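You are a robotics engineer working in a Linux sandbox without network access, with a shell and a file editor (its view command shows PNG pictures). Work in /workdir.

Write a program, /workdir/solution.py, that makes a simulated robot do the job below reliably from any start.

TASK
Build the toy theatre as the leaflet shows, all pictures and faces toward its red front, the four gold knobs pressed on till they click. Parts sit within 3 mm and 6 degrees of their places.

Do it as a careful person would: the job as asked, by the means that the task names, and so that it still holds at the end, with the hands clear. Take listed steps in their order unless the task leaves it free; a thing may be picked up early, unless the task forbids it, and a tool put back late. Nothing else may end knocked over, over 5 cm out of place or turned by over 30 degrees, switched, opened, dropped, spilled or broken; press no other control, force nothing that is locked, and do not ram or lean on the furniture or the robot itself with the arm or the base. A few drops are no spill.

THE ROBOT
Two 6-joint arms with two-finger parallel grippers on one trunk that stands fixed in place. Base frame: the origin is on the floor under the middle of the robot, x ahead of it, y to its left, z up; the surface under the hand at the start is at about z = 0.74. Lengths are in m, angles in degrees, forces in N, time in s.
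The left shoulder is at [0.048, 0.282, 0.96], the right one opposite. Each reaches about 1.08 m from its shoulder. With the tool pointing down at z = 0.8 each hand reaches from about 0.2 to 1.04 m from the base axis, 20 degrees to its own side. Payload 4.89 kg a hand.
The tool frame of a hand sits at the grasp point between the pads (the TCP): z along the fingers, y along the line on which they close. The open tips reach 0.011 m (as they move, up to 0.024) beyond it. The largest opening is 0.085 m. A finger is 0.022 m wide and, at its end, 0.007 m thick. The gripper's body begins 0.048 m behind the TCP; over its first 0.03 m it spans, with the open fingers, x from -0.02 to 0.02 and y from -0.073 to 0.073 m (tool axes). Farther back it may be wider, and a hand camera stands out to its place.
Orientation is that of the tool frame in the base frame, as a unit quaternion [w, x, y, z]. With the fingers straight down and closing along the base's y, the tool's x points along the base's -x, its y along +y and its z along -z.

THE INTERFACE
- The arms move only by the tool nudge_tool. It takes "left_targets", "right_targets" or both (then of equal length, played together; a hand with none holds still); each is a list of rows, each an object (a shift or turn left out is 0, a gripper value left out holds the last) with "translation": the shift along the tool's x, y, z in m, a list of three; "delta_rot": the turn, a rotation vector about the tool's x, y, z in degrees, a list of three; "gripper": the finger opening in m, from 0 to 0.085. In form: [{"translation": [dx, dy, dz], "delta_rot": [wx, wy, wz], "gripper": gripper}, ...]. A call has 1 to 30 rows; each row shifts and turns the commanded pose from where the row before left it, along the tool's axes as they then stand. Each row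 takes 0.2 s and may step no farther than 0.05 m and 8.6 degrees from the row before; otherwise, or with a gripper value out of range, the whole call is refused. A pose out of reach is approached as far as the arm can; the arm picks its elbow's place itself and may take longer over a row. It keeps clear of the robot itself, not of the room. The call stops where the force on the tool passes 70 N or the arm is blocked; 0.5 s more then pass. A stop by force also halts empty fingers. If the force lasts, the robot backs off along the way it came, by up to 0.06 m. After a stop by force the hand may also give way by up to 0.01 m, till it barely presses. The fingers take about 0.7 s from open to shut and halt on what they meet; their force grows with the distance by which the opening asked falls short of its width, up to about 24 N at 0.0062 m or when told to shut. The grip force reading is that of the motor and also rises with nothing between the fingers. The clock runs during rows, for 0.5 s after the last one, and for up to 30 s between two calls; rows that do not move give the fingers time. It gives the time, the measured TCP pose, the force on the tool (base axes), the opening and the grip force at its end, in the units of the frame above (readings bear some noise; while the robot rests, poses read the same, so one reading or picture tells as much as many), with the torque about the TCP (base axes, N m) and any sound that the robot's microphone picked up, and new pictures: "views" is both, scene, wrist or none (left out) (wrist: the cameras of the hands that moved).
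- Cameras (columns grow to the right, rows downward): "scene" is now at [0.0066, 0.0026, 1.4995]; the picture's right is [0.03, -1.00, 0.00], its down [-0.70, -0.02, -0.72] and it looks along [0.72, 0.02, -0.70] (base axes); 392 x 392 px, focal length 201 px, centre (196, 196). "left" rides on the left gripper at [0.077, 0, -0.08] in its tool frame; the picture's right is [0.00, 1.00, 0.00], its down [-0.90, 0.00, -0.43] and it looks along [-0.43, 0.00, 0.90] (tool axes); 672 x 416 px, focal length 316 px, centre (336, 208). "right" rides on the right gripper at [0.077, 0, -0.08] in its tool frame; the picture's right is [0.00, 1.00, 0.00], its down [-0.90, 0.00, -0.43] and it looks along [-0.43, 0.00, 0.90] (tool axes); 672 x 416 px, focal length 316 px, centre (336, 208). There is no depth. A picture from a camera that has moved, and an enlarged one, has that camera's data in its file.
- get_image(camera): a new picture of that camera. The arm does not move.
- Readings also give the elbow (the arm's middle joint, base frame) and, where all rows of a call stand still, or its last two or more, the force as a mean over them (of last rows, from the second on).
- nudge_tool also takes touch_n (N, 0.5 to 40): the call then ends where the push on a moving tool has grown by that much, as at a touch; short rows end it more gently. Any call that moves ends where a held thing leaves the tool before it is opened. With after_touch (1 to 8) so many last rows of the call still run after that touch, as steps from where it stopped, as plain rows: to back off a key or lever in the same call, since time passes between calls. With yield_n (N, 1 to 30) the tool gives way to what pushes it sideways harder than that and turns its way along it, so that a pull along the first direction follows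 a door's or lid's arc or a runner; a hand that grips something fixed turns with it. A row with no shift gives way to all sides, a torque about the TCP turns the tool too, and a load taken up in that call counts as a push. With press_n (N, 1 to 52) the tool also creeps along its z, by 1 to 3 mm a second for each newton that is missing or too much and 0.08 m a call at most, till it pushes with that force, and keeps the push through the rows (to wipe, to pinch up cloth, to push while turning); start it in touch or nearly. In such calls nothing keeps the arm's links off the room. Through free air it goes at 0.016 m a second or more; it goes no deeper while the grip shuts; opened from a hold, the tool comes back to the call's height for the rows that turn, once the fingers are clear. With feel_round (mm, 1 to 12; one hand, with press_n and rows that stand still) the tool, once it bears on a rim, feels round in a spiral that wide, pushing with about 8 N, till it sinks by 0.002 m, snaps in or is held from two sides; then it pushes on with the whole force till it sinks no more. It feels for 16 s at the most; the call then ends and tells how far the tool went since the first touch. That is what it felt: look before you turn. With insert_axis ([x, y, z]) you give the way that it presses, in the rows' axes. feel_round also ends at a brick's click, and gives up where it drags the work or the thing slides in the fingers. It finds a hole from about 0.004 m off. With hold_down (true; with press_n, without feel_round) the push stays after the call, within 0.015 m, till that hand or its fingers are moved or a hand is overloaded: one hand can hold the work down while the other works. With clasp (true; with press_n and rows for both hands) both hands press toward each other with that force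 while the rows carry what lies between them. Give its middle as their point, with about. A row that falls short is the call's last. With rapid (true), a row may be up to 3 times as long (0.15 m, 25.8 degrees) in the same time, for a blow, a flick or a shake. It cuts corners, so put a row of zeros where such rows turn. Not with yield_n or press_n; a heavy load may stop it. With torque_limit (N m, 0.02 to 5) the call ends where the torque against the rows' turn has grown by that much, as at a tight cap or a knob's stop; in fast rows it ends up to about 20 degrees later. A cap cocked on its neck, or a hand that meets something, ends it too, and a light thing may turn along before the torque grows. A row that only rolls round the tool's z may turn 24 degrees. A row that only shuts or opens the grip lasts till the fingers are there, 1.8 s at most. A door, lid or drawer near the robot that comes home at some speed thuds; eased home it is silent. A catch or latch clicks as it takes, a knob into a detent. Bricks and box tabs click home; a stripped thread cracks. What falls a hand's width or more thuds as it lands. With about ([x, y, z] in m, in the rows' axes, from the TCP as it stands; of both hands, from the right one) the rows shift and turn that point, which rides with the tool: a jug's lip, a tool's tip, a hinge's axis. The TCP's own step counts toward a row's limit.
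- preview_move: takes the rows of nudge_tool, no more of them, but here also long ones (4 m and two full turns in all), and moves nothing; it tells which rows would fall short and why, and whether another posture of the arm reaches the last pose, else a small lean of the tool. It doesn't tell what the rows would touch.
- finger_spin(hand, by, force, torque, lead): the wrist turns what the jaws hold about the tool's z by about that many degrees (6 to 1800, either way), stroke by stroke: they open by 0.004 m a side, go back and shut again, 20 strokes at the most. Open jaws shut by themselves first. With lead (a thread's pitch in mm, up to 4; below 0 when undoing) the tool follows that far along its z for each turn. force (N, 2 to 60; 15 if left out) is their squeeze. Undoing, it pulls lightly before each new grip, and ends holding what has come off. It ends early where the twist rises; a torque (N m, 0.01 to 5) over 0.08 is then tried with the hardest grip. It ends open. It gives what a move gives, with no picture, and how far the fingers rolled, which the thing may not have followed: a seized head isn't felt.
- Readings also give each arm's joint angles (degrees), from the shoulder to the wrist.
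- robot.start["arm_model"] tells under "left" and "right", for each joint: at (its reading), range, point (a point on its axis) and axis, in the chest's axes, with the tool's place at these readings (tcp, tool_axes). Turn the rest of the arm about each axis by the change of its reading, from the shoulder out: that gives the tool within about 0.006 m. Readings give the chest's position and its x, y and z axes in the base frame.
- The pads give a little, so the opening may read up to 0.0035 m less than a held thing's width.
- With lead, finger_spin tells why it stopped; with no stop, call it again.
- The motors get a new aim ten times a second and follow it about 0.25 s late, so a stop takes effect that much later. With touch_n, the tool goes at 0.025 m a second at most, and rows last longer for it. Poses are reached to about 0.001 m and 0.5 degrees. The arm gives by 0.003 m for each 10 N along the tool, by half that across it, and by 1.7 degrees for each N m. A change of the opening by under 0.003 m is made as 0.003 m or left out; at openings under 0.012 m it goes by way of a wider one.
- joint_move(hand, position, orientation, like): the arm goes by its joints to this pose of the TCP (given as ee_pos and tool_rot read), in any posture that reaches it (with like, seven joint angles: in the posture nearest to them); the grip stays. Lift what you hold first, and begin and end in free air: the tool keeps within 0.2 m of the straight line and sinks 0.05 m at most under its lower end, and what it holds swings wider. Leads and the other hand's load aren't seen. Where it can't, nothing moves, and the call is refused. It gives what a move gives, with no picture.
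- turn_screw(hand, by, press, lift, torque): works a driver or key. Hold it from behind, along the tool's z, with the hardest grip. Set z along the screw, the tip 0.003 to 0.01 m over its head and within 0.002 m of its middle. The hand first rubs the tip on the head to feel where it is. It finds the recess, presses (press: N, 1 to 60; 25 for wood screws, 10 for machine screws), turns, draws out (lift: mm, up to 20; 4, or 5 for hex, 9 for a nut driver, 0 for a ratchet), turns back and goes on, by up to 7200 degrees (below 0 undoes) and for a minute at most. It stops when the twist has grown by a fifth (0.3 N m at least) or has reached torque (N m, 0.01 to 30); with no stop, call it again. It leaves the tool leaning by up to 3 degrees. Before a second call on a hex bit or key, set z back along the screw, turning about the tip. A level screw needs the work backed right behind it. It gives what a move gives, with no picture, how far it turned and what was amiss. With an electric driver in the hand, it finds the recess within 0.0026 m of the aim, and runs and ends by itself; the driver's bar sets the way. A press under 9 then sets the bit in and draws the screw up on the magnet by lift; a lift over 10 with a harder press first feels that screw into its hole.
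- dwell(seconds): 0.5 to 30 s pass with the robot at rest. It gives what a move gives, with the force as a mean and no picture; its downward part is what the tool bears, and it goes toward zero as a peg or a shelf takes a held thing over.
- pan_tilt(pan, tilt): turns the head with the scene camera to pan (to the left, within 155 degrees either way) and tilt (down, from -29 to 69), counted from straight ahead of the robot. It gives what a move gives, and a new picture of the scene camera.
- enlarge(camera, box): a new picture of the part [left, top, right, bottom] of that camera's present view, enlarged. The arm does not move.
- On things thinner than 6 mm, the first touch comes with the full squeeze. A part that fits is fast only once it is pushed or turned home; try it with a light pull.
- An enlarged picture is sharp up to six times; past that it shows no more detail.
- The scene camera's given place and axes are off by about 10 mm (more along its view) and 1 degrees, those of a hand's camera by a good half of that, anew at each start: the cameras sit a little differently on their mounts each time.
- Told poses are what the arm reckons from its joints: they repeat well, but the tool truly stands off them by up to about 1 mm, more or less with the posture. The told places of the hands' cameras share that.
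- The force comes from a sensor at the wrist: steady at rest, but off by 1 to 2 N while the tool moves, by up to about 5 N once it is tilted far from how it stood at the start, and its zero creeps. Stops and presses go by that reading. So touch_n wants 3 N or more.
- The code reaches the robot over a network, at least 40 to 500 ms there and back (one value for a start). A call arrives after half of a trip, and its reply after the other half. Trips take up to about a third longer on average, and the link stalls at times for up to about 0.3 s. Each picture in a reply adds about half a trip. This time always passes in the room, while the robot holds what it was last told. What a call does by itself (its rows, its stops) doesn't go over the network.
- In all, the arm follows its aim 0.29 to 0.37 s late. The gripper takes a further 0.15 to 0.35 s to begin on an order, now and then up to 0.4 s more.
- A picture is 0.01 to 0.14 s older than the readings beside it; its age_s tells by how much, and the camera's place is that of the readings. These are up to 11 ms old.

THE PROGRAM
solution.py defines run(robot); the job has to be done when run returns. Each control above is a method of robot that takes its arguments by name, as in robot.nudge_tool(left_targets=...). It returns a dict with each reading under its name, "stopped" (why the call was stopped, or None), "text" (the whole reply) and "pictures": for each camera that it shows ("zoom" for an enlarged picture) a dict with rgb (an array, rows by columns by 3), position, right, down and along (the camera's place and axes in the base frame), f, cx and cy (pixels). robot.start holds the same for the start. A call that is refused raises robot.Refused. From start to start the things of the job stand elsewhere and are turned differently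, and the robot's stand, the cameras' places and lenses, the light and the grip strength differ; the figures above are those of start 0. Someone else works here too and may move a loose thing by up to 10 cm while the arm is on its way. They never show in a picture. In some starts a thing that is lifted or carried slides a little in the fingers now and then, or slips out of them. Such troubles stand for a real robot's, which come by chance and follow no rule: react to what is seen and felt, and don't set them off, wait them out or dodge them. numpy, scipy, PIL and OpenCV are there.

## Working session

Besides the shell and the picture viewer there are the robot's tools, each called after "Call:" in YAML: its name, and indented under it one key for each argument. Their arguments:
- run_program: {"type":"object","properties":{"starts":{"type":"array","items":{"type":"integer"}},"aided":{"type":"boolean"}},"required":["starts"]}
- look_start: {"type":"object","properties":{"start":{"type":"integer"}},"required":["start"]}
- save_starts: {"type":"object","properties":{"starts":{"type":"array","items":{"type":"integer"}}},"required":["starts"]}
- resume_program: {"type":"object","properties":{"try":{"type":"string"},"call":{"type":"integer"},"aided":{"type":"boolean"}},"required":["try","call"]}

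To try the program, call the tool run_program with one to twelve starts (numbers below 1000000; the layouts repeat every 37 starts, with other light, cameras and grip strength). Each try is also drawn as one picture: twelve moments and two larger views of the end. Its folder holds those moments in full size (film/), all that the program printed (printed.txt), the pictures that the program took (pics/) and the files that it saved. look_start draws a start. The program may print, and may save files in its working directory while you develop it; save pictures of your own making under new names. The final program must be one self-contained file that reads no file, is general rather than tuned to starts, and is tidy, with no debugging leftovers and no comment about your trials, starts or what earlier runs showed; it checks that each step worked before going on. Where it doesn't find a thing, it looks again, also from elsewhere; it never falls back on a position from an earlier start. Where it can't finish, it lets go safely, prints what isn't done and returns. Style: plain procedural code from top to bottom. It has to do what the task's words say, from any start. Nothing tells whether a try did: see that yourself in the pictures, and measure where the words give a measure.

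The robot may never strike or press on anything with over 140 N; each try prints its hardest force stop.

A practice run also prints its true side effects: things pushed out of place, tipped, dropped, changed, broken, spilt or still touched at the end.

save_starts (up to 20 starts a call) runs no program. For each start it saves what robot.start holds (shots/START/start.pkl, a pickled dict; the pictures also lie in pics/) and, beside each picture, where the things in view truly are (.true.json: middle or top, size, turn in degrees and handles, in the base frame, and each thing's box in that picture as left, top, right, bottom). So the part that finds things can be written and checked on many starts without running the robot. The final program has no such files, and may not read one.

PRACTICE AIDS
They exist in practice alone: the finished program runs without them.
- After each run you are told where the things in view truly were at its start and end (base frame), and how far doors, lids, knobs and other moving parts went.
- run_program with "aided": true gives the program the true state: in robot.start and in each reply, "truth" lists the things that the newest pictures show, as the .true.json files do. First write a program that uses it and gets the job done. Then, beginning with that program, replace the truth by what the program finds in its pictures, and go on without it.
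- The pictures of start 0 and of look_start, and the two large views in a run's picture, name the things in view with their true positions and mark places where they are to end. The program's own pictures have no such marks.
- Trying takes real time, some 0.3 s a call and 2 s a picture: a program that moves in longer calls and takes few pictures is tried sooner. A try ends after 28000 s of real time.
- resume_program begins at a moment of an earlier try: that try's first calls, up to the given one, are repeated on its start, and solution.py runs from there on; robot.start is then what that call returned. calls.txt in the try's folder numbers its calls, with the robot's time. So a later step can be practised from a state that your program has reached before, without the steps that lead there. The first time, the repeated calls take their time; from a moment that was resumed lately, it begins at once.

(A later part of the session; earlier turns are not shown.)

```bash
cd /workdir; sed -n 255,275p src/c_vision.py; cat src/e_plan.py src/f_skills.py
```

```text
            if u["names"]:
                frame = pose_of(u["names"][0]) @ u["pivot"]
                for name in u["names"]:
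                    things[name]["pose"] = frame @ twisted(step[None])[0] @ inverse(frame) @ pose_of(name)
            for view in u["views"]:
                view["camera"] = view["camera"] @ twisted(step[None])[0]
    return (np.sqrt(np.diag(np.linalg.inv(normal))) * spread).reshape(-1, 6)


def adjust(views, names, unknowns, reaches=(6, 4, 3)):
    for reach in reaches:
        errors = solve([matches(view, name, pose_of(name), reach) for view in views for name in names],
                       unknowns, reach / 2)
    return errors


def seen(name, views):
    return likeness([template(view, name, pose_of(name)) for view in views], pose_of(name)[None])[0]


# ---------------------------------------------------------------- finding things on the table
# ---------------------------------------------------------------- where parts go and how they are held

def seat(kind, x, y, z, depth, on=()):
    return {"kind": kind, "pose": mm(x, y, z), "depth": depth / 1000, "on": on}


FOOT, POST_FOOT = STAGE_TOP - SOCKET, 6
SEATS = {
    **{name: seat(name, x, y, STAGE_TOP, PEG) for name, (x, y) in PEGS.items()},
    **{name: seat("curtain" if "curtain" in name else name, *SLOTS[name][:2], FOOT, SOCKET)
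       for name in ("hill", "toadstool", "apple tree", "fir", "left curtain", "right curtain", "backdrop")},
    **{place + " post": seat("post", x, y, POST_FOOT, STAGE_TOP - POST_FOOT) for place, (x, y) in HOLES.items()},
    "back bar": seat("back bar", 0, 65, POST_FOOT + 145, 18, ("back left post", "back right post")),
    "gable": seat("gable", 0, -65, POST_FOOT + 145, 18, ("front left post", "front right post")),
    **{place + " knob": seat("knob", x, y, POST_FOOT + 155, 8, (place + " post",)) for place, (x, y) in HOLES.items()},
}
ROUND = (*PEGS, "post", "knob")
EITHER_WAY = ("back bar",)
STANDS = (*PEGS, "knob", "gable", "back bar")
LEANS = (0, 12, -12, 18, -18, 24, -24, 30, -30, 36, -36, 45, -45, 55, -55)
ALL_ROUND, BY_FACES, BY_EDGES = range(0, 360, 15), (0, 180), (90, 270)


def grips(spins, width, deep, *points, cost=0.0, most=55):
    """Ways to hold a thing: the width between the pads, how far the tips reach past the grip points, the points."""
    return [{"spins": spins, "width": width, "deep": deep, "point": point, "cost": cost + 0.08 * (rank > 0), "most": most}
            for rank, point in enumerate(points)]


GRIPS = {
    **{name: grips(ALL_ROUND, 24, 9, (0, 0, 11)) + grips(ALL_ROUND, 20.5, 6, (0, 0, 41), cost=0.5) for name in PEGS},
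    "knob": grips(ALL_ROUND, 18, 4, (0, 0, 8)),
    "post": grips(ALL_ROUND, 14, 15, (0, 0, 128), (0, 0, 138)),
    "toadstool": grips(BY_FACES, 4, 13, (0, 0, 42)),
    "hill": grips(BY_FACES, 4, 13, (0, 0, 41), (-35, 0, 39), (35, 0, 39)),
    "fir": grips(BY_FACES, 4, 15, (0, 0, 84)),
    "apple tree": grips(BY_FACES, 4, 15, (0, 0, 92)),
    "curtain": grips(BY_FACES, 4, 15, (0, 0, 117)) + grips(BY_EDGES, 40, 15, (0, 0, 117), cost=0.5),
    "backdrop": grips(BY_FACES, 4, 15, (0, 0, 108), (-30, 0, 108), (30, 0, 108)),
    "back bar": grips(BY_FACES, 22, 5, (0, 0, 6), (-25, 0, 6), (25, 0, 6)),
    "gable": grips(BY_FACES, 4, 15, (0, 0, 35), (-20, 0, 35), (20, 0, 35)),
    "stage": grips(ALL_ROUND, 5, 3, (*PEGS["wizard"], STAGE_TOP + 7), most=12),
}


def sitter(label):
    return next((name for name in things if things[name].get("seat") == label), None)


def seat_pose(label):
    """Where a part belongs: on the stage as it stands, and over the pins that it goes on."""
    pose = pose_of("stage") @ SEATS[label]["pose"]
    pins = np.array([carry(pose_of(sitter(post)), np.array([0, 0, 0.16])) for post in SEATS[label]["on"] if sitter(post)])
    if len(pins) and len(pins) == len(SEATS[label]["on"]):
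        pose[:2, 3] = pins.mean(0)[:2]
    if len(pins) == 2:
        pose[:3, :3] = turn(z=math.degrees(math.atan2(*(pins[1] - pins[0])[1::-1])))[:3, :3]
    return pose


def alike(kind, pose):
    """The poses in which a part does as well as in this one."""
    return [pose @ turn(z=spin) for spin in (ALL_ROUND if kind in ROUND else BY_FACES if kind in EITHER_WAY else (0,))]


def upright(pose):
    return shift(*pose[:3, 3]) @ turn(z=heading(pose))


def in_rack(name):
    return things[name].get("on") in IN_RACK


def pick_pose(name, width):
    """A flat has play in its rack; it is taken leaning toward the robot, which saves reach."""
    return upright(pose_of(name)) @ turn(x=2.2 * (width == 4)) if in_rack(name) and width < 20 else pose_of(name)


def openings(width):
    """To take a thing and to let it go."""
    return (38 if width == 4 else width + 18) / 1000, max(width + 9, 14) / 1000


def spare_reach(hand, tool, rise_by=0.05):
    return min(posture(hand, tool)[0], posture(hand, above(tool, rise_by))[0])


def ease(hand, tool, opening, rise_by, around):
    """How freely the hand can come down to this pose from so far above: 1 at best, below 0 not at all."""
    spare = spare_reach(hand, tool, rise_by)
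    if spare < 0.005 or abs(posture(hand, tool)[1]) > 265 or lowest(tool, opening) < TABLE + 0.0005:
        return -1.0
    near = {**around, "points": around["points"][around["points"][:, 2] > lowest(tool, opening) - 0.001]}
    room = clearance(hand, tool, opening, near, floor=TABLE - 0.02)
    if room > 0.002:
        room = min(room, clearance(hand, above(tool, rise_by), opening, around))
    return min(room / 0.014, 1) - 0.3 * max(0, 1 - spare / 0.03) if room > 0.002 else -1.0


def grasps(kind, pose_for, most=55):
    """Tool poses at a thing, with their cost: the closing line level, the tips clear of what it rests on."""
    for grip, lean in itertools.product(GRIPS[kind], LEANS):
        width, pose, tools = grip["width"] / 1000, pose_for(grip["width"]), []
        floor = carry(pose, SHAPES[kind]["corners"])[:, 2].min() + 0.002
        for spin in grip["spins"] if abs(lean) <= min(most, grip["most"]) else ():
            tool = pose @ mm(*grip["point"]) @ turn(z=spin) @ turn(y=lean) @ DOWN
            tool = tool @ shift(z=grip["deep"] / 1000 - fingertip(width))
            if abs(tool[2, 1]) < 0.1 and tool[2, 2] < -0.5:
                tools.append(shift(z=max(0, floor - lowest(tool, width))) @ tool)
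        if tools:
            yield {"tools": tools, "width": grip["width"], "pose": pose,
                   "cost": grip["cost"] + 0.25 * (lean / 45) ** 2 + 0.25 * (tilt(tools[0] @ DOWN) / 45) ** 2}


def tried(hand, tool):
    """What it counts against a grasp that much the same one has been used before."""
    return 0.3 * sum(earlier == hand and np.abs(pose - tool)[:3, :3].max() < 0.15 and length((pose - tool)[:3, 3]) < 0.012
                     for earlier, pose in link["tried"])


def rise_over(name, tool):
    return max(top_of(name) + 0.025, TRAVEL_FLOOR) - lowest(tool, 0.02)


def plan_carry(name, goals, along=()):
    """The best hand and grasp to take a thing to one of the goal poses; other things may go along with it."""
    best = {"worth": -0.9}
    here, there = ({hand: obstacles(hand, [name, *left_out], True) for hand in hands}
                   for left_out in ((), along))
    for grasp in sorted(grasps(kind_of(name), lambda width: pick_pose(name, width)), key=lambda g: g["cost"]):
        wide, narrow = openings(grasp["width"])
        for hand in hands:
            if 1 - grasp["cost"] <= best["worth"]:
                return best
            picks = [(ease(hand, tool, wide, rise_over(name, tool), here[hand])
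                      - 0.0003 * abs(posture(hand, tool)[1]) - tried(hand, tool), k) for k, tool in enumerate(grasp["tools"])]
            for worth, k in sorted(picks, reverse=True)[:1 if kind_of(name) in ROUND else 4]:
                hold = inverse(grasp["tools"][k]) @ grasp["pose"]
                for goal in goals if worth > -0.5 else ():
                    tool = goal @ inverse(hold)
                    end = ease(hand, tool, narrow, 0.05, there[hand])
                    total = min(worth, end - 0.0003 * abs(posture(hand, tool)[1])) + 0.1 * (worth + end - 2) - grasp["cost"]
                    if end > -0.5 and total > best["worth"]:
                        best = {"worth": total, "hand": hand, "name": name, "hold": hold, "reach": inverse(hold),
                                "goal": goal, "width": grasp["width"], "wide": wide, "firm": True}
    return best


def free_parts(label):
    free = [name for name in things if kind_of(name) == SEATS[label]["kind"] and not things[name].get("seat")]
    if not free:
        raise RuntimeError(f"the part for the {label} was not found")
    return free


def plan_seat(label):
    """The best plan for any free part of the kind that goes there; without one, it names no hand."""
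    kind = SEATS[label]["kind"]
    free = free_parts(label)
    plans = [{"name": name, **plan_carry(name, alike(kind, seat_pose(label)))} for name in free]
    worths = [plan["worth"] for plan in plans]
    if label == "left curtain" and len(free) == 2:
        worths = [min(worth, plan_carry(name, [seat_pose("right curtain")])["worth"]) + 0.1 * worth
                  for worth, name in zip(worths, free[::-1])]
    return plans[np.argmax(worths)]
# ---------------------------------------------------------------- measuring at the stage

PADS = shift(z=0.012)
IN_HAND = [(slid, 0.3, slid, 0.3, turned, 0.3) for slid, turned in ((0.6, 0.5), (3, 2.5), (9, 9))]
IN_SEAT = (0.8, 0.8, 3, 1.5, 1.5, 1)
SWAY = {"post": (0.3, 0.3, 0.2, 0.35, 0.35, 0), **{name: (0.7, 0.7, 0.2, 0.2, 0.1, 0.3) for name in ("gable", "back bar")}}
ASIDE = ((0, 0), (0, 0), (1.3, 0), (-1.3, 0), (0, 1.3), (0, -1.3), (2, 1), (-2, -1), (-1, 2), (1, -2))


def camera_doubts(views):
    """The first view is that of the working hand; the others are tied to it through the stage."""
    return [unknown((0.3, 0.3, 0.4, 0.05, 0.05, 0.05) if view is views[0] else (0.8, 0.8, 0.8, 0.15, 0.15, 0.15),
                    views=[view]) for view in views]


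def supports(label):
    return [sitter(post) for post in SEATS[label]["on"]]


def measure(name, label, views, spreads, pivot=np.eye(4)):
    """Fits the stage, the part and what it goes on to the pictures; returns the part's likeness.

    The part is looked for within each of the spreads; a wider one has to fit clearly better to be believed.
    """
    frame = [n for n in things if things[n].get("seat") and kind_of(n) in SWAY and n != name and supports(label)]
    for part in frame:
        things[part]["pose"] = pose_of("stage") @ SEATS[things[part]["seat"]]["pose"]
    fits = [seek("stage", views, pose_of("stage"), (k, k, 0, 0, 0, k / 3), others=frame) for k in (0.8, 2.5)]
    pose, score = fits[int(fits[1][1] > fits[0][1] + 0.04)]
    if score < 0.45:
        raise RuntimeError("the stage is not where it was")
    relocate("stage", pose)
    unknowns, found = [unknown((1.5, 1.5, 0, 0, 0, 0.5), riders("stage")), *camera_doubts(views)], []
    for view in views:
        change = seek("stage", [view], pose, (0.7, 0.7, 0, 0, 0, 0.1), others=frame)[0] @ inverse(pose)
        found += [matches(view, n, change @ pose_of(n), 4) for n in ("stage", *frame)]
    for slack in (6, 2):
        solve(found, unknowns, slack)
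    for post in supports(label):
        things[post]["pose"] = seek(post, views, pose_of(post), np.multiply(SWAY["post"], 0.7))[0]
    unknowns += [unknown(SWAY[kind_of(n)], [n]) for n in frame]
    fits = [seek(name, views, pose_of(name), spread, pivot) for spread in spreads]
    sizes = np.array([sum(template(view, name, pose, 60)["size"] for view in views) + 1 for pose, _ in fits])
    best = np.argmax([score for _, score in fits] * np.minimum(sizes / sizes[0] + 0.1, 1) - 0.05 * np.arange(len(fits)))
    things[name]["pose"] = fits[best][0]
    adjust(views, [name, "stage", *frame], [unknown(spreads[min(best, 1)], [name], pivot=pivot), *unknowns], (4, 3))
    return seen(name, views)


def watched(name):
    """The point that the second camera aims at and the size of its picture."""
    form = shape_of(name)
    return carry(pose_of(name), form["middle"] * 0.5), max(0.13, 1.7 * form["radius"])


def doubt(name, label, views):
    """How far off (mm) the part's foot may be once it is measured in these views; its size in the first tells little."""
    sheets = [template(view, n, pose_of(n), 90) for view in views for n in (name, "stage", *supports(label))]
    own = sheets[0]["view"] = dict(views[0])
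    found = [{**s, "pixels": project(s["view"], carry(pose_of(s["name"]), s["points"]))} for s in sheets if len(s["points"])]
    errors = solve(found, [unknown((3, 3, 3, 2, 2, 2), [name]), unknown((0.3, 0.3, 3, 0, 0, 0), views=[own]),
                           *camera_doubts(views)], 2, rounds=1)[0]
    half = shape_of(name)["corners"][:, 0].max() * 17.5 * (kind_of(name) not in ROUND)
    return length(errors * [1, 1, 0.5, 0.3, 0.3 + 0.5 * half, half])


def lookout(hand, name, label, stay=True):
    """Brings the idle hand to where its camera shows best how the part stands to its seat."""
    idle, (target, size) = other(hand), watched(name)
    here, around, own = hands[idle]["tool"], obstacles(idle), framing(hand, hands[hand]["tool"], target, 1.0)
    work = [shift(z=-height_over(name, label)) @ hands[hand]["tool"]] * bool(hands[hand]["load"])
    for tool in work:
        around["arm"] = np.concatenate([around["arm"], arm_balls(hand, tool)])
    options = []
    for tool in [here, *[view_from(target, *way) for way in itertools.product((0.3, 0.4), range(0, 360, 20), (30, 50, 65))]]:
        if ((stay or length((tool - here)[:3, 3]) > 0.1) and reaches(idle, tool, 0.01) and abs(posture(idle, tool)[1]) < 200 and lowest(tool, 0) > TRAVEL_FLOOR
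                and clearance(idle, tool, hands[idle]["opening"], around) > 0.025):
            view = framing(idle, tool, target, size)
            own["grippers"] = view["grippers"]
            options.append((doubt(name, label, [own, view]) * (0.8 if tool is here else 1), tool))
    for _, tool in sorted(options, key=lambda option: option[0])[:12]:
        if (tool is hands[idle]["tool"] or go(idle, tool, 30)) and (not work or joints_allow(hand, work)):
            return fingers(idle, 0)
    park(idle)


def both_views(hand, name):
    return [photo(hand), photo(other(hand), *watched(name))]


def misfit(name, label):
    """How a part stands to its seat: sideways and upward (mm, at its worst end), tilt and turn (degrees)."""
    off = inverse(seat_pose(label)) @ pose_of(name)
    round_one, half = kind_of(name) in ROUND, shape_of(name)["corners"][:, 0].max()
    ends = carry(off, np.outer((-1, 1), (0 if round_one else half, 0, 0)))
    spin = abs(wrap(heading(off)))
    return (1000 * length(off[:2, 3]), 1000 * ends[:, 2].max(), tilt(off),
            0 if round_one else min(spin, 180 - spin) if name in EITHER_WAY else spin)


def sits_right(name, label):
    return np.less(misfit(name, label), (2.8, 3.5, 5.5, 5)).all()


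# ---------------------------------------------------------------- taking and placing

def look_at(hand, name, loose=3):
    """Checks from close by that a thing is still there, and takes over its exact place."""
    view, pose = photo(hand), pose_of(name)
    if in_rack(name):
        pose, spread = upright(pose), (1.5, 1.5, 0.3, 0.3 if kind_of(name) == "post" else 2.5, 0.3, 0.5)
    elif things[name].get("on"):
        spread = IN_SEAT
    else:
        spread = (loose, loose, 0, 0, 0, 0 if kind_of(name) in ROUND and tilt(pose) < 10 else loose / 2)
    level = inverse(pose) @ shift(*pose[:3, 3]) @ turn(z=heading(pose) * (tilt(pose) < 10))
    pose, score = seek(name, [view], pose, spread, level)
    if score < 0.5:
        raise RuntimeError(f"the {name} is not where it was")
    relocate(name, pose)
    adjust([view], [name], [unknown(np.array(spread) / 2, riders(name), pivot=level)], (4, 3))


def gripping(hand, width, slack=3):
    return max(width - 0.8 - slack, 1.2) < 1000 * hands[hand]["opening"] < width + slack


def take_hold(plan):
    """Comes down on a thing and shuts the fingers on it."""
    if "hand" not in plan:
        raise RuntimeError("no hand has room and reach for the move")
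    hand, name, width, wide = (plan[key] for key in ("hand", "name", "width", "wide"))
    tool = pick_pose(name, width) @ plan["reach"]
    link.update(part=name, tried=[*link["tried"], (hand, tool)])
    fingers(hand, wide)
    if ease(hand, tool, wide, 0.05, obstacles(hand, [name])) < 0.9:
        park(other(hand))
    travel(hand, above(tool, rise_over(name, tool)))
    look_at(hand, name)
    come_down(hand, above(pick_pose(name, width) @ plan["reach"], 0.004 * plan.get("shallow", 0)))
    if plan.get("shallow"):
        growth = (fingertip(width / 1000) - fingertip(wide)) * -tool[2, 2]
        slide(hand, way_up(tool) * -(0.007 + growth), 0.001, touch_n=4)
        slide(hand, way_up(tool) * (0.0012 + growth))
    fingers(hand, 0)
    if not gripping(hand, width) and not (things[name].get("fallen") and gripping(hand, width, 14)):
        raise RuntimeError(f"the fingers missed the {name}")
    relocate(name, pick_pose(name, width))
    hands[hand]["plan"] = {**plan, "start": pose_of(name)}


def centre_load(hand):
    """The pads centre what they hold: it can only slide and turn in their plane."""
    state = hands[hand]
    slip = inverse(PADS) @ state["hold"] @ inverse(state["plan"]["hold"]) @ PADS
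    slip = shift(slip[0, 3], 0, slip[2, 3]) @ turn(y=rotation_of(slip)[1])
    state["hold"] = state["rest"] = PADS @ slip @ inverse(PADS) @ state["plan"]["hold"]
    things[state["load"]]["pose"] = state["tool"] @ state["hold"]


def pick_up(plan):
    take_hold(plan)
    hand, name, plan = plan["hand"], plan["name"], hands[plan["hand"]]["plan"]
    hands[hand].update(load=name, hold=inverse(hands[hand]["tool"]) @ pose_of(name))
    things[name] = {"pose": pose_of(name)}
    centre_load(hand)
    stopped = slide(hand, (0, 0, 0.02), 0.003) or slide(hand, (0, 0, 0.015), 0.008)
    if not plan["firm"]:
        plan["width"] = max(1000 * hands[hand]["opening"] + 1, 4)
    if stopped or not gripping(hand, plan["width"]):
        raise RuntimeError(stopped or f"the {name} slipped out")


def let_go(hand):
    """Opens the fingers and draws them up, clear of the thing's top."""
    state = hands[hand]
    state["load"] = None
    fingers(hand, openings(state["plan"]["width"])[1])
    rise(hand, max(0.045, top_of(state["plan"]["name"]) + 0.015 - lowest(state["tool"], 0)))


def measure_held(hand, label):
    state, name = hands[hand], hands[hand]["load"]
    if not gripping(hand, state["plan"]["width"]):
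        raise RuntimeError(f"the {name} slipped out")
    spreads = np.multiply(IN_HAND, (1, 1, 1, 1, 0.2 if kind_of(name) == "knob" else 0.5 if name in PEGS else 1, 1))
    things[name]["pose"] = state["tool"] @ state["rest"]
    if measure(name, label, both_views(hand, name), spreads, inverse(state["rest"]) @ PADS) < 0.4:
        raise RuntimeError(f"the {name} is not seen in the hand")
    hold = state["hold"] = inverse(state["tool"]) @ pose_of(name)
    if length(carry(hold, shape_of(name)["corners"]) - carry(state["rest"], shape_of(name)["corners"])).max() > 0.002:
        centre_load(hand)
        state["hold"] = hold


def line_up(hand, label, height, aside):
    """Holds the part that high over its seat; returns how far it had to be moved sideways."""
    goal, name, hold = seat_pose(label), hands[hand]["load"], hands[hand]["hold"]
    off = inverse(goal) @ pose_of(name)
    spin = heading(off) if kind_of(name) in ROUND else 180 * (abs(heading(off)) > 90)
    goal = goal @ mm(*aside) @ shift(z=height) @ turn(z=spin)
    if not reaches(hand, goal @ inverse(hold), 0.001):
        raise RuntimeError(f"the {name} is out of reach as it is held")
    moved = length((goal - pose_of(name))[:2, 3])
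    settle(hand, goal @ inverse(hold), hold[:3, 3])
    return moved


def height_over(name, label):
    return pose_of(name)[2, 3] - seat_pose(label)[2, 3]


def push_down(hand, force, **options):
    send(hand, [{}] * 8, press_n=force, insert_axis=(-hands[hand]["tool"][2, :3]).tolist(), **options)


def insert(hand, label):
    """Carries the held part over its seat, lines it up by both cameras and lowers it in."""
    name, depth, planned = hands[hand]["load"], SEATS[label]["depth"], hands[hand]["plan"]["hold"]
    around, opening = obstacles(hand, (), True), openings(hands[hand]["plan"]["width"])[1]
    sight = (seat_pose(label)[:3, 3] - shoulder(other(hand))) * [1, 1, 0]
    tool = max((pose @ inverse(planned) for pose in alike(kind_of(name), seat_pose(label))),
               key=lambda tool: ease(hand, tool, opening, 0.05, around) - 0.0003 * abs(posture(hand, tool)[1])
               + 0.3 * (kind_of(name) == "knob") * (abs(tool[:3, 0] @ sight) + 0.1 * tool[:3, 0] @ sight) / length(sight))
    travel(hand, shift(z=depth + 0.028) @ tool @ planned @ inverse(hands[hand]["hold"]))
    lookout(hand, name, label)
    measure_held(hand, label)
    link["heard"] = ""
    for aside in ASIDE:
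        for _ in range(3):
            line_up(hand, label, depth + 0.003, aside)
            measure_held(hand, label)
            if line_up(hand, label, depth + 0.003, aside) < 0.0016:
                break
        slide(hand, (0, 0, -height_over(name, label)), 0.001, touch_n=7)
        if height_over(name, label) > depth - 0.003 and kind_of(name) != "post" and not supports(label):
            push_down(hand, 8, feel_round=3)
        felt = height_over(name, label)
        measure_held(hand, label)
        if max(felt, misfit(name, label)[1] / 1000) < depth - 0.004:
            return
        rise(hand, depth + 0.005 - height_over(name, label))
    raise RuntimeError(f"the {name} did not go in")


def check_seated(hand, name, label):
    """Looks whether the part, now let go, sits in its place."""
    expected = inverse(pose_of("stage")) @ shift(z=-height_over(name, label)) @ pose_of(name)
    spread = np.multiply(IN_SEAT, (1, 1, 1, 0.3, 0.3, 0) if kind_of(name) == "knob" else 1)
    for attempt in range(3):
        things[name].update(on="stage", pose=pose_of("stage") @ expected)
        if attempt:
            lookout(hand, name, label, stay=False)
        score = measure(name, label, both_views(hand, name), [spread * (0.6, 0.6, 0.2, 0.6, 0.6, 0.6), spread * 2])
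        if score > 0.5 and sits_right(name, label):
            break
    else:
        raise RuntimeError(f"the {name} does not sit right")
    if supports(label):
        things[name]["pose"] = shift(z=-height_over(name, label)) @ upright(pose_of(name))
    things[name].update(seat=label, done=name not in PEGS and (kind_of(name) != "knob" or clicked()))


def clicked():
    return "snap" in link["heard"] or "click" in link["heard"]


def press_knob(name):
    """Pushes on the knob's top with the shut fingers, harder and harder, until it clicks."""
    top, around = shift(*carry(pose_of(name), np.array([0, 0, 0.02]))), {h: obstacles(h, [name], True) for h in hands}
    options = [(hand, top @ turn(z=spin) @ turn(y=lean) @ DOWN @ shift(z=-fingertip(0)))
               for hand in hands for spin in ALL_ROUND for lean in LEANS[:7]]
    hand, tool = max(options, key=lambda o: ease(*o, 0, 0.03, around[o[0]]) - (tilt(o[1] @ DOWN) / 35) ** 2
                     - 0.001 * length(rotation_of(inverse(hands[o[0]]["tool"]) @ o[1])) - length((hands[o[0]]["tool"] - o[1])[:3, 3]))
    fingers(hand, 0)
    travel(hand, shift(z=0.02) @ tool)
    come_down(hand, shift(z=0.008) @ tool)
    link["heard"] = ""
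    slide(hand, (0, 0, -0.015), 0.001, touch_n=5)
    if abs(hands[hand]["tool"][2, 3] - tool[2, 3]) > 0.0055:
        raise RuntimeError(f"the {name} was not felt on its post")
    for force in (15, 25, 35, 45, 52, 52):
        if not clicked():
            push_down(hand, force)
    rise(hand, 0.03)
    if not clicked():
        raise RuntimeError(f"the {name} did not click")


# ---------------------------------------------------------------- turning the dolls

def facing(name, view):
    """The doll's heading by its three white buttons, or None if the picture does not show them."""
    foot = pose_of(name)[:3, 3]
    angles = math.atan2(*(view["camera"][:3, 3] - foot)[1::-1]) + np.radians(np.arange(-75, 75.1, 0.5))
    heights = np.arange(1, 31, 0.25)
    radii = np.interp(heights, (14, 29), (12.3, 9.6))[:, None]
    skin = np.stack([radii * np.cos(angles), radii * np.sin(angles), heights[:, None] + 0 * angles], -1) / 1000
    colours = cv2.remap(view["image"] * hands[view["hand"]]["white"], project(view, foot + skin).astype(np.float32),
                        None, cv2.INTER_LINEAR)
    white = colours.min(2) / (colours.max(2) + 20)
    out = np.hypot(*np.meshgrid(np.radians(np.arange(-17, 17.1, 0.5)) * 11.6, np.arange(-3.5, 3.6, 0.25)))
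    disc, ring = out < 2.1, (out > 2.3) & (out < 3.5)
    fit = cv2.filter2D(white, -1, disc / disc.sum() - ring / ring.sum())
    fits = np.stack([fit[np.abs(heights - z) <= 2, 30:-30] for z in (9, 16, 23)])
    row, column = np.unravel_index(fits.sum(0).argmax(), fits.shape[1:])
    if fits[:, row, column].min() < 0.08 or fits[:, row, column].mean() < 0.16:
        return None
    return math.degrees(angles[30 + column]) + 90


def turn_to_front(name):
    """Finds a doll's buttons from above and turns it on its peg, by the head, until it faces the front."""
    def at_head(angle, up=0.0):
        place = carry(pose_of(name), np.array([0, 0, 0.033 + fingertip(0.02) + up]))
        return shift(*place) @ turn(z=heading(pose_of("stage")) + angle + 90) @ DOWN

    def look(angle):
        angle = min((a for a in range(-180, 180, 5) if reaches(hand, at_head(a, 0.045), 0.003)),
                    key=lambda a: abs(wrap(a - angle)))
        travel(hand, at_head(angle, 0.045))
        view = photo(hand, middle_of(name), 0.075)
        things[name]["pose"], score = seek(name, [view], pose_of(name), (1, 1, 0.2, 0.3, 0.3, 0))
        adjust([view], [name], [unknown((1, 1, 0.2, 0.5, 0.5, 0), [name])], (8, 5))
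        if score < 0.35:
            raise RuntimeError(f"the {name} is not on its peg")
        return facing(name, view)

    def stroke_is_free(first, last):
        ends = [coordinates(hand, at_head(angle)) for angle in (first, last)]
        return abs(ends[0][5] - ends[1][5]) < abs(first - last) + 5 and all(
            reaches(hand, tool, 0.003) and clearance(hand, tool, 0.032, around) > 0.003
            for tool in [at_head(first), *between(*ends, 1, 12)])

    hand = max(hands, key=lambda h: min(max(posture(h, at_head(a, 0.045))[0] for a in (0, 90)), 0.02) - 0.01 * parked(h))
    if max(posture(hand, at_head(a, 0.045))[0] for a in (0, 90)) < 0.004:
        raise RuntimeError(f"the {name} is out of reach")
    park(other(hand))
    fingers(hand, 0.032)
    around = obstacles(hand, [name])
    for _ in range(6):
        found = next((f for f in map(look, (0, 90, 180, -90, 45, 135, -135, -45)) if f is not None), None)
        if found is None:
            raise RuntimeError(f"the {name}'s buttons were not found")
        off = wrap(found - heading(pose_of("stage")))
        if abs(off) < 2:
            return
        strokes = [(last + off * share, last) for share in (1, 0.5, 0.25) for last in sorted(range(-180, 180, 15), key=abs)]
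        first, last = next((stroke for stroke in strokes if stroke_is_free(*stroke)), (None, None))
        if first is None:
            raise RuntimeError(f"no room to turn the {name}")
        travel(hand, at_head(first, 0.045))
        come_down(hand, at_head(first))
        fingers(hand, 0)
        glide(hand, hands[hand]["tool"] @ turn(z=first - last))
        fingers(hand, 0.032)
        rise(hand, 0.045)
    raise RuntimeError(f"the {name} does not face the front")
```

```bash
cd /workdir; cat src/g_room.py src/h_search.py
```

```text
# ---------------------------------------------------------------- bringing things within reach

RACK_PULL = 0.041
HANDLES = {"left rack": ("hill",), "right rack": ("post 2", "post 3")}


def cloud_of(name, pose=None):
    return carry(pose_of(name) if pose is None else pose, shape_of(name)["cloud"])


def nearest(points, places):
    """How far each place is from the nearest of the points, seen from above and counted up to 0.1 m."""
    return np.minimum(cKDTree(points[:, :2]).query(places[..., :2], distance_upper_bound=0.1)[0], 0.1)


def swept(name, way):
    return np.concatenate([cloud_of(name) + k * way for k in np.linspace(0, 1, 5)])


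def on_the_table(name):
    return name in PARTS and not things[name].get("on")


def free_spots(name, reserved, rest=np.eye(4), count=3):
    """Poses on the table, resting so, with room for the thing and for a hand to take it again, the best first."""
    rest = max((turn(z=a) @ rest for a in range(0, 180, 15)), key=lambda r: -round(np.ptp(cloud_of(name, r)[:, 1]), 3))
    low, high = cloud_of(name, rest).min(0), cloud_of(name, rest).max(0)
    rest, (half, wide, _) = shift(*-(low + high)[:2] / 2, -low[2]) @ rest, (high - low) / 2
    points = np.concatenate([reserved, *[cloud_of(n) for n in things if n != name]])
    places = PLAN[::5, ::5][on_table(PLAN[::5, ::5], 0.025)]
    reach = np.sort([length(places - shoulder(hand)[:2]) for hand in hands], 0)
    worth = np.minimum(nearest(points, places) / 0.04, nearest(points[points[:, 2] > TABLE + 0.07], places) / 0.085)
    worth = np.minimum(worth, 1) - 0.3 * length(places - pose_of(name)[:2, 3]) + 0.2 * (reach[1] < 0.88)
    worth -= 10 * np.maximum(reach[0] - 0.86, 0)
    turns = [turn(z=angle) for angle in range(0, 360, 360 if kind_of(name) in ROUND and tilt(rest) < 1 else 10)]
    foot = places[:, None, None] + np.linspace(-half, half, 13)[:, None, None] * np.array(turns)[:, :2, 0]
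    room = (nearest(points, foot) * on_table(foot, wide + 0.007)).min(1) - wide
    top_away = (turns @ rest)[:, 0, 2]
    worth = np.where(room > 0.011, worth[:, None] + 8 * np.minimum(room, 0.03) - 0.15 * top_away, -9)
    spots = []
    while len(spots) < count and worth.max() > 0.3:
        place, angle = np.unravel_index(worth.argmax(), worth.shape)
        spots.append(shift(*places[place], TABLE) @ turns[angle] @ rest)
        worth[length(places - places[place]) < 0.05] = -9
    return spots


def turned(name, pose):
    """The standing poses that take up the same room as this one."""
    return [pose @ turn(z=spin) for spin in (ALL_ROUND if kind_of(name) in ROUND else BY_FACES)]


def put_down(hand, goal):
    """Sets down what the hand holds, and looks how it came to rest."""
    name, tool = hands[hand]["load"], goal @ inverse(hands[hand]["hold"])
    travel(hand, shift(z=0.035) @ tool)
    if not touch_down(hand, pose_of(name)[2, 3] - goal[2, 3] + 0.007):
        raise RuntimeError(f"the {name} was not felt on the table")
    relocate(name, shift(z=goal[2, 3] - pose_of(name)[2, 3]) @ pose_of(name))
    let_go(hand)
    if kind_of(name) in STANDS and tilt(goal) < 1 and tilt(hands[hand]["plan"]["start"]) < 1:
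        relocate(name, upright(pose_of(name)))
        look_at(hand, name)
    else:
        lose(name)
        look_for(name, [])


def set_aside(name, spots):
    """Takes a standing thing to the first of the spots that a hand can serve; tells whether there was one."""
    return any(move(plan_carry(name, turned(name, place))) for place in spots)


def drag(base, handle, way):
    """Slides the stage by its middle peg, or a rack by a part that stands in it."""
    plan = plan_carry(handle, [shift(*way) @ pick_pose(handle, GRIPS[kind_of(handle)][0]["width"])], riders(base))
    take_hold(plan)
    hand, before = plan["hand"], hands[plan["hand"]]["tool"]
    stopped = slide(hand, way, 0.003, touch_n=14)
    relocate(base, shift(*(hands[hand]["tool"] - before)[:2, 3]) @ pose_of(base))
    let_go(hand)
    look_at(hand, base, 5)
    if stopped:
        raise RuntimeError(f"the {base} does not slide")


def best_reach(kind, poses, sides, most, rise_by=0.05):
    """The most reach to spare that one grasp with so much lean leaves at a part's seat and, with less margin, its source."""
    return max(min(spare_reach(hand, pose @ inverse(poses[0]) @ tool, rise_by) + 0.007 * k for k, pose in enumerate(poses))
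               for grasp in grasps(kind, lambda width: poses[0], most) if grasp["cost"] < 0.5
               for tool in grasp["tools"][::3 if kind in ROUND else 1] for hand in sides)


def reach_at_stage(way, most):
    """The least reach to spare at the seats, with the stage shifted that way and the tool leaning so far at most."""
    spares = []
    for kind, pose in ((s["kind"], shift(*way) @ pose_of("stage") @ s["pose"]) for s in SEATS.values()):
        if kind in PEGS:
            spares.append(best_reach(kind, [pose], hands, 0, 0.09))
        elif kind in ("post", "knob", "gable", "back bar"):
            spares.append(best_reach(kind, [pose], ["right"] if kind == "post" else hands, most))
        else:
            sources = [pick_pose(name, 4) for name in things if kind_of(name) == kind]
            spares += [best_reach(kind, [pose, source], hands, most) for source in sources]
    return min(spares)


def way_is_free(base, way):
    fixed = np.concatenate([cloud_of(n) for n in things if n != base and not things[n].get("on") and not on_the_table(n)])
    foot = carry(pose_of(base), shape_of(base)["corners"]) + way
    low = fixed[fixed[:, 2] < TABLE + 0.03]
    return (on_table(foot[:, :2], 0.006).all()
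            and nearest(low, swept(base, way)).min() > min(0.008, nearest(low, cloud_of(base)).min()) - 0.001)


def rack_comfort(rack, way):
    """How well the rack's parts, and dolls far behind it, can be taken with the rack shifted that way."""
    pose = pose_of(rack)
    relocate(rack, shift(*way) @ pose)
    reach = min(best_reach(kind_of(name), [pick_pose(name, GRIPS[kind_of(name)][0]["width"])], hands, 12)
                for name in riders(rack)[1:])
    dolls = [plan_carry(name, [pose_of(name)])["worth"] for name in PEGS if name in things
             and 0.95 < length(pose_of(name)[:2, 3] - shoulder(rack.split()[0])[:2]) and length((pose_of(name) - pose)[:2, 3]) < 0.3
             and pose_of(name)[0, 3] > pose[0, 3]]
    relocate(rack, pose)
    return min(reach / 0.012, 1) + 0.1 * min(reach / 0.04, 1) + sum(min(worth, 0.2) for worth in dolls)


def plan_drags():
    """Which of the racks and the stage have to come nearer, by which handle and how far; they are shifted in thought."""
    drags = []
    for rack in [rack for rack in IN_RACK if not things[rack].get("dragged")]:
        lines = {handle: (pose_of(handle) - pose_of(rack))[:3, 3] * [1, 1, 0] for handle in HANDLES[rack]}
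        options = [(rack, handle, carry(turn(z=angle), line / length(line) * RACK_PULL))
                   for handle, line in lines.items() for angle in (0, 12, -12, 24, -24)]
        options = [(rack, None, np.zeros(3)), *[option for option in options if way_is_free(rack, option[2])]]
        best = max(options, key=lambda option: rack_comfort(rack, option[2]) + 0.2 * (option[1] is None))
        if best[1]:
            drags.append((*best, swept(rack, best[2])))
            relocate(rack, shift(*best[2]) @ pose_of(rack))
    for _ in range(2):
        if reach_at_stage(np.zeros(3), 24) < 0.012:
            ways = [np.array([-x, y, 0]) for x in np.arange(0, 0.2, 0.015) for y in np.arange(-0.08, 0.081, 0.02)]
            way = min((way for way in ways if way_is_free("stage", way)), default=np.zeros(3),
                      key=lambda way: 0.1 * length(way) - min(reach_at_stage(way, 12), 0.015))
            if length(way) > 0.005:
                drags.append(("stage", "stage", way, swept("stage", way)))
                relocate("stage", shift(*way) @ pose_of("stage"))
    return drags


def theatre_site():
    return np.concatenate([cloud_of("stage") + [0, 0, up] for up in (0, 0.15)])


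def make_room():
    """Pulls what is too far away nearer, after clearing away the loose parts that would be in the way."""
    if holder():
        put_back(holder())
    for name in [name for name in things if things[name].get("fallen")]:
        stand_up(name)
    kept = {name: dict(state) for name, state in things.items()}
    drags = plan_drags()
    lanes = np.concatenate([theatre_site(), *[lane for *_, lane in drags]])
    loose = [name for name in things if on_the_table(name) and not things[name].get("fallen")]
    in_the_way = [name for name in loose if drags and nearest(lanes, cloud_of(name)).min() < 0.008]
    for label, place in SEATS.items():
        name = next((n for n in things if kind_of(n) == place["kind"] and not things[n].get("seat")), None)
        if name in loose and name not in [*PEGS, *in_the_way] and plan_carry(name, [pose_of(name)])["worth"] < 0.2:
            in_the_way.append(name)
        if name:
            things[name].update(pose=pose_of("stage") @ place["pose"], on="stage", seat=label)
    things.update(kept)
    for name in sorted(in_the_way, key=lambda n: -shape_of(n)["radius"]):
        if not set_aside(name, free_spots(name, lanes)) and nearest(lanes, cloud_of(name)).min() < 0.002:
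            raise RuntimeError(f"no place to set the {name} aside")
    for base, handle, way, _ in drags:
        things[base]["dragged"] = True
        drag(base, handle, way)
# ---------------------------------------------------------------- finding a part that fell, however it lies

VOXEL = 0.004
BEARINGS = np.array([(turn(z=a) @ turn(y=-up))[:3, 0] for up, angles in
                     ((0, np.arange(8) * 22.5), (45, np.arange(8) * 45), (90, [0])) for a in angles])
BASES = ("stage", *IN_RACK)
LEVELS = TABLE + np.array([0, RACK_TOP, STAGE_TOP]) / 1000


def novelty(view, colours):
    """Per pixel, at half size: unforeseen edges by their bearing in space, colour that speaks for or against
    the part, how much each of the two counts, and the distance of what is known to be there."""
    pixels = np.stack(np.meshgrid(*[np.arange(0.0, n, 2) for n in view["image"].shape[1::-1]]), -1)
    eye, rays, size = view["camera"][:3, 3], rays_through(view, pixels.reshape(-1, 2)), pixels.shape[:2]
    depth, colour, normal, owner = cast(eye, rays, bodies_but(view, None))
    plain = np.isin(owner, [k for k, name in enumerate(things) if name in BASES]) & (colour == WOOD)
    plain = (plain | (owner < 0) & on_table(eye[:2] + rays[:, :2] * depth[:, None])).reshape(size)
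    faces = (owner * 10 + colour + normal @ [1.1, 1.7, 2.3]).reshape(size).astype(np.float32)
    plain &= cv2.morphologyEx(faces, cv2.MORPH_GRADIENT, np.ones((3, 3))) < 0.01
    plain = cv2.erode(plain.astype(np.uint8), np.ones((2, 2)))
    labels, edges = develop(view)["labels"][::2, ::2], cv2.dilate(view["edges"].astype(np.float32), np.ones((3, 3)))
    across = np.cross(rays[:, None], BEARINGS @ link["table"][:3, :3].T) @ view["camera"][:3, :3]
    direction = (np.arctan2(across[..., 1], across[..., 0]) * DIRECTIONS / np.pi).round().astype(int) % DIRECTIONS
    edges = np.take_along_axis(edges[::2, ::2], direction.reshape(*size, -1), 2)
    speaks = np.where(np.isin(labels, colours), plain * (labels != colour.reshape(size)), -1.0)
    known = np.where(owner < len(things), depth, 0).reshape(size)
    return np.dstack([edges * plain[..., None], speaks * (labels != DARK), plain, labels != DARK]).astype(np.float32), known


def evidence(name, views):
    """For each cell of the space over the table: how well all pictures agree on edges and on the part's colours."""
    colours = [c for piece in shape_of(name)["solids"] for c in piece["colours"] if c != DARK]
    cells = np.mgrid[-1.24:0.04:VOXEL, -0.04:0.74:VOXEL, -0.006:0.17:VOXEL]
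    size, cells = cells.shape[1:], carry(link["table"], cells.reshape(3, -1).T).astype(np.float32)
    sums = np.zeros((len(cells), len(BEARINGS) + 3), np.float16)
    for view in views:
        layers, known = novelty(view, colours)
        pixels = project(view, cells)
        shown = np.flatnonzero(in_frame(view, pixels))
        shown = shown[length(cells[shown] - view["camera"][:3, 3]) < lookup(known, pixels[shown] / 2)]
        sums[shown] += lookup(layers, pixels[shown] / 2)
    field = np.stack([sums[:, k].astype(np.float32) / (sums[:, -2 + (k == len(BEARINGS))] + 1.0)
                      for k in range(len(BEARINGS) + 1)]).reshape(-1, *size)
    field[-1][sums[:, -1].reshape(size) == 0] = -1
    return (field * 100).astype(np.int8), link["table"] @ shift(-1.24, -0.04, -0.006)


def wire_of(form):
    """Points along a shape's outer edges, with their directions and the normals of the faces beside them."""
    pieces = [piece for piece in form["solids"] if np.ptp(piece["corners"], axis=0).min() > 0.001]
    rows = []
    for piece in pieces:
        for a, b, f, g in piece["edges"]:
            start, way = piece["corners"][a], piece["corners"][b] - piece["corners"][a]
            for share in np.arange(chance.uniform(0, 0.002), length(way), 0.002) / length(way):
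                if all((p["planes"] @ [*start + share * way, 1]).max() > 0.0002 for p in pieces if p is not piece):
                    rows.append([start + share * way, way / length(way), *piece["planes"][[f, g], :3]])
    return chance.permutation(np.array(rows))


def hunches(name, views, count):
    """Poses in all orientations at which the part fits the evidence best."""
    form, (field, frame) = shape_of(name), evidence(name, views)
    core = form["solids"][0]["middle"]
    wire, body = wire_of(form), chance.permutation(form["cloud"])[:20] * 0.9 - core * 0.9
    wide = np.stack([ndimage.maximum_filter(layer, 3) for layer in field])
    stir = ndimage.gaussian_filter(np.maximum(field[:-1].max(0) - 30, 0).astype(np.float32), form["radius"] / VOXEL / 3)
    promise = np.where(field[-1] > -35, field[-1] / 100 + stir / stir.max(), -9).ravel()
    places = np.argsort(-promise * chance.uniform(0.6, 1, len(promise)))[:5000]
    turns = [(turn(z=a) @ rest)[:3, :3] for a in range(0, 360, 6) for rest in (np.eye(4), turn(x=90))]
    found = []
    for rotation in [*turns, *Rotation.random(600 if kind_of(name) in ROUND else 2500, random_state=chance).as_matrix()]:
        rim = wire[np.not_equal(*(wire[:, 2:] @ rotation[2] > 0.1).T)][:40]
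        points = np.concatenate([rim[:, 0] - core, body]) @ rotation.T / VOXEL
        layer = np.append(np.abs(rim[:, 1] @ rotation.T @ BEARINGS.T).argmax(1), [len(BEARINGS)] * len(body))
        steps = np.column_stack([layer, points.round()]).astype(int) @ wide.strides
        sums = wide.take(steps[:, None] + places, mode="clip").sum(0, dtype=np.int32)
        size = np.linalg.det(np.cov(points[:, :2].T) + 0.15 * np.cov(points[:, 2]) * np.eye(2)) ** 0.25
        found.append(((sums.max() / len(layer) - 30) * size, size, rotation, points, layer, places[sums.argmax()]))
    poses = []
    for _, size, rotation, points, layer, place in sorted(found, key=lambda f: -f[0])[:300]:
        best = shift(*np.unravel_index(place, field.shape[1:]))
        for spread in (1, 0.6, 0.35, 0.2):
            twists = chance.normal(size=(150, 6)) * np.repeat([1200, 9], 3) * spread * (np.arange(150) > 0)[:, None]
            tries = best @ twisted(twists)
            cells = (points @ tries[:, :3, :3].transpose(0, 2, 1) + tries[:, None, :3, 3]).round().astype(int)
            scores = field.take(layer * field.strides[0] + cells @ field.strides[1:], mode="clip").mean(1)
            best = tries[scores.argmax()]
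        best[:3] = np.column_stack([best[:3, :3] @ rotation, best[:3, 3] * VOXEL])
        poses.append(((scores.max() - 20) * size, frame @ best @ shift(*-core)))
    chosen = []
    for _, pose in sorted(poses, key=lambda p: -p[0]):
        if len(chosen) < count and all(apart(name, pose, kept) > 0.006 for kept in chosen):
            chosen.append(pose)
    return chosen


def apart(name, pose, rival):
    """How far, on average, the part's surface at one pose is from that at another."""
    return cKDTree(cloud_of(name, rival)).query(cloud_of(name, pose)[::7])[0].mean()


def flips(name):
    """Turns about the part's middle that leave its outline much the same."""
    core = shift(*shape_of(name)["solids"][0]["middle"])
    turns = [turn(x=x) @ turn(z=z) for x in (0, 180) for z in ((0,) if kind_of(name) in ROUND else (0, 180))]
    return [core @ rotation @ inverse(core) for rotation in turns]


def sockets(name):
    """The places that are free for a part, in its rack or in the theatre: what it is on there, its seat, its pose."""
    kind = kind_of(name)
    places = [(rack, None, pose_of(rack) @ mm(*slot, 6)) for rack in IN_RACK if rack in things
              for part, slot in IN_RACK[rack].items() if kind_of(part) == kind]
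    places += [("stage", label, seat_pose(label)) for label, place in SEATS.items()
               if place["kind"] == kind and all(supports(label))]
    return [place for place in places
            if all(n == name or length((pose_of(n) - place[2])[:3, 3]) > 0.005 for n in things)]


def socket_at(name, pose, most_up):
    return next((place for place in sockets(name) if tilt(pose) < 9 and length((pose - place[2])[:2, 3]) < 0.004
                 and -0.003 < (pose - place[2])[2, 3] < most_up), None)


def standing_out(name, views, pose):
    """How much better the pictures fit the part at this pose than a little beside it; about 1.2 if it is there."""
    sheets = [template(view, name, pose, 150) for view in views]
    beside = [shift(*0.007 * way / length(way)) @ pose for way in chance.normal(size=(40, 3))]
    scores = likeness(sheets, np.array([pose, *beside]))
    shown = sum(sheet["size"] for sheet in sheets) / (8000 * shape_of(name)["radius"])
    sunk = 0 if socket_at(name, pose, 0.02) else max(overlap(name, pose), TABLE - cloud_of(name, pose)[:, 2].min())
    return (2 * scores[0] - scores[1:].mean()) * min(1, shown) ** 0.5 - 30 * max(0, sunk - 0.002)


def freedoms(name):
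    """Shifts by 1 mm, and the turns about a part's middle that move its ends as far."""
    arms = shape_of(name)["corners"] - shape_of(name)["middle"]
    turns = [0.06 / length(np.cross(arms, axis)).max() for axis in np.eye(3)]
    return np.array([1, 1, 1, *turns[:2], turns[2] * (kind_of(name) not in ROUND)])


def fit_freely(name, views, pose, sizes=(3, 1.2)):
    """The likeliest pose near this one, in all six freedoms, and its worth."""
    views = best_views(name, views, pose, 6)
    for size in sizes:
        pose = seek(name, views, pose, freedoms(name) * size, shift(*shape_of(name)["middle"]))[0]
    return pose, standing_out(name, views, pose)


def search(name, views):
    """Where the pictures show the part, and how well."""
    fits = [fit_freely(name, views, pose) for pose in hunches(name, views, 8)]
    fits += [fit_freely(name, views, pose, (1, 0.5)) for *_, pose in sockets(name)]
    if name in SEARCHES:
        fits += [fit_freely(name, views, pose, (1.2,)) for pose, _ in spot(name, views, **SEARCHES[name])[:2]]
    for count, turns in ((4, flips(name)), (3, [np.eye(4)] * 2)):
        fits = sorted(fits, key=lambda fit: -fit[1])[:count]
        fits += [fit_freely(name, views, pose @ flip) for pose, _ in fits for flip in turns]
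    return max(fits, key=lambda fit: fit[1])


def close_views(target, size):
    """Pictures of a place from up to three sides for each hand."""
    views = []
    for hand, state in hands.items():
        ways = np.array([(0, 12), (70, 35), (-70, 35), (150, 30), (0, 40), (-150, 30)]) + chance.normal(0, (15, 3), (6, 2))
        tools = [drawn_in(hand, view_from(target, 0.34, bearing * state["side"], slant)) for bearing, slant in ways]
        views += itertools.islice((photo(hand, target, size) for tool in tools if go(hand, tool)), 3)
        park(hand)
    return views


def at_rest(name, views, pose):
    """The pose, squared up and set on what is just under it, if the pictures bear that out."""
    middle, views = carry(pose, shape_of(name)["middle"]), best_views(name, views, pose, 6)
    axes = UP[None] if kind_of(name) in ROUND else np.eye(3)
    axis = pose[:3, :3] @ axes[np.abs(axes @ pose[2, :3]).argmax()]
    square = shift(*middle) @ turn(*np.degrees(np.cross(axis * np.sign(axis[2]), UP))) @ shift(*-middle) @ pose
    for option in (square, pose):
        drops = cloud_of(name, option)[:, 2].min() - LEVELS
        option = shift(z=-drops[np.abs(drops).argmin()]) @ option
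        if length(cloud_of(name, option) - cloud_of(name, pose)).max() < 0.006:
            option = seek(name, views, option, (1, 1, 0, 0, 0, 0.5), inverse(option) @ shift(*middle))[0]
            if standing_out(name, views, option) > standing_out(name, views, pose) - 0.13:
                return option
    return pose


def enter(name, views, pose):
    """Enters a part that was found: in its rack, in its seat, standing, or fallen."""
    things[name] = {"pose": pose}
    adjust(views, [name], [unknown(freedoms(name) * 1.5, [name], pivot=shift(*shape_of(name)["middle"])),
                           *[unknown((0.5, 0.5, 0.5, 0.1, 0.1, 0.1), views=[view]) for view in views]], (4, 3))
    if name in EITHER_WAY and pose[2, 2] < 0:
        things[name]["pose"] = pose_of(name) @ flips(name)[2]
    base, label, _ = socket_at(name, pose_of(name), 0.003) or (None, None, None)
    if label:
        measure(name, label, best_views(name, views, pose, 3), [IN_SEAT])
    if base and (not label or sits_right(name, label)):
        return things[name].update(on=base, seat=label, done=name not in PEGS and kind_of(name) != "knob")
    pose = at_rest(name, views, pose_of(name))
    fallen = kind_of(name) not in STANDS or tilt(pose) > 1
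    if fallen and kind_of(name) in ROUND:
        pose = pose @ turn(z=math.degrees(math.atan2(pose[2, 1], pose[2, 0])))
    things[name] = {"pose": pose, "fallen": fallen}


def lose(name):
    lost[name] = middle_of(name)
    del things[name]


def look_for(name, views):
    """Looks for a part in the pictures, then from close by where it seems to be or was last, and enters it."""
    aims, close = [], []
    for attempt in range(6):
        pose, worth = search(name, views + close) if views + close else (np.eye(4), 0)
        middle = carry(pose, shape_of(name)["middle"])
        if worth > 0.8 and close and length(aims[-1] - middle) < 0.04:
            return enter(name, close, pose)
        if worth > 0.8 or worth > 0.6 and all(length(aim - middle) > 0.04 for aim in aims):
            aims.append(middle)
            close = close_views(middle, 0.16 + 2 * shape_of(name)["radius"])
        else:
            last = lost.get(name, middle_of("stage"))[:2] + chance.normal(0, 0.04 * attempt, 2)
            views, close = views + close_views(np.array([*last, TABLE + 0.02]), 1.0), []
    return None
```

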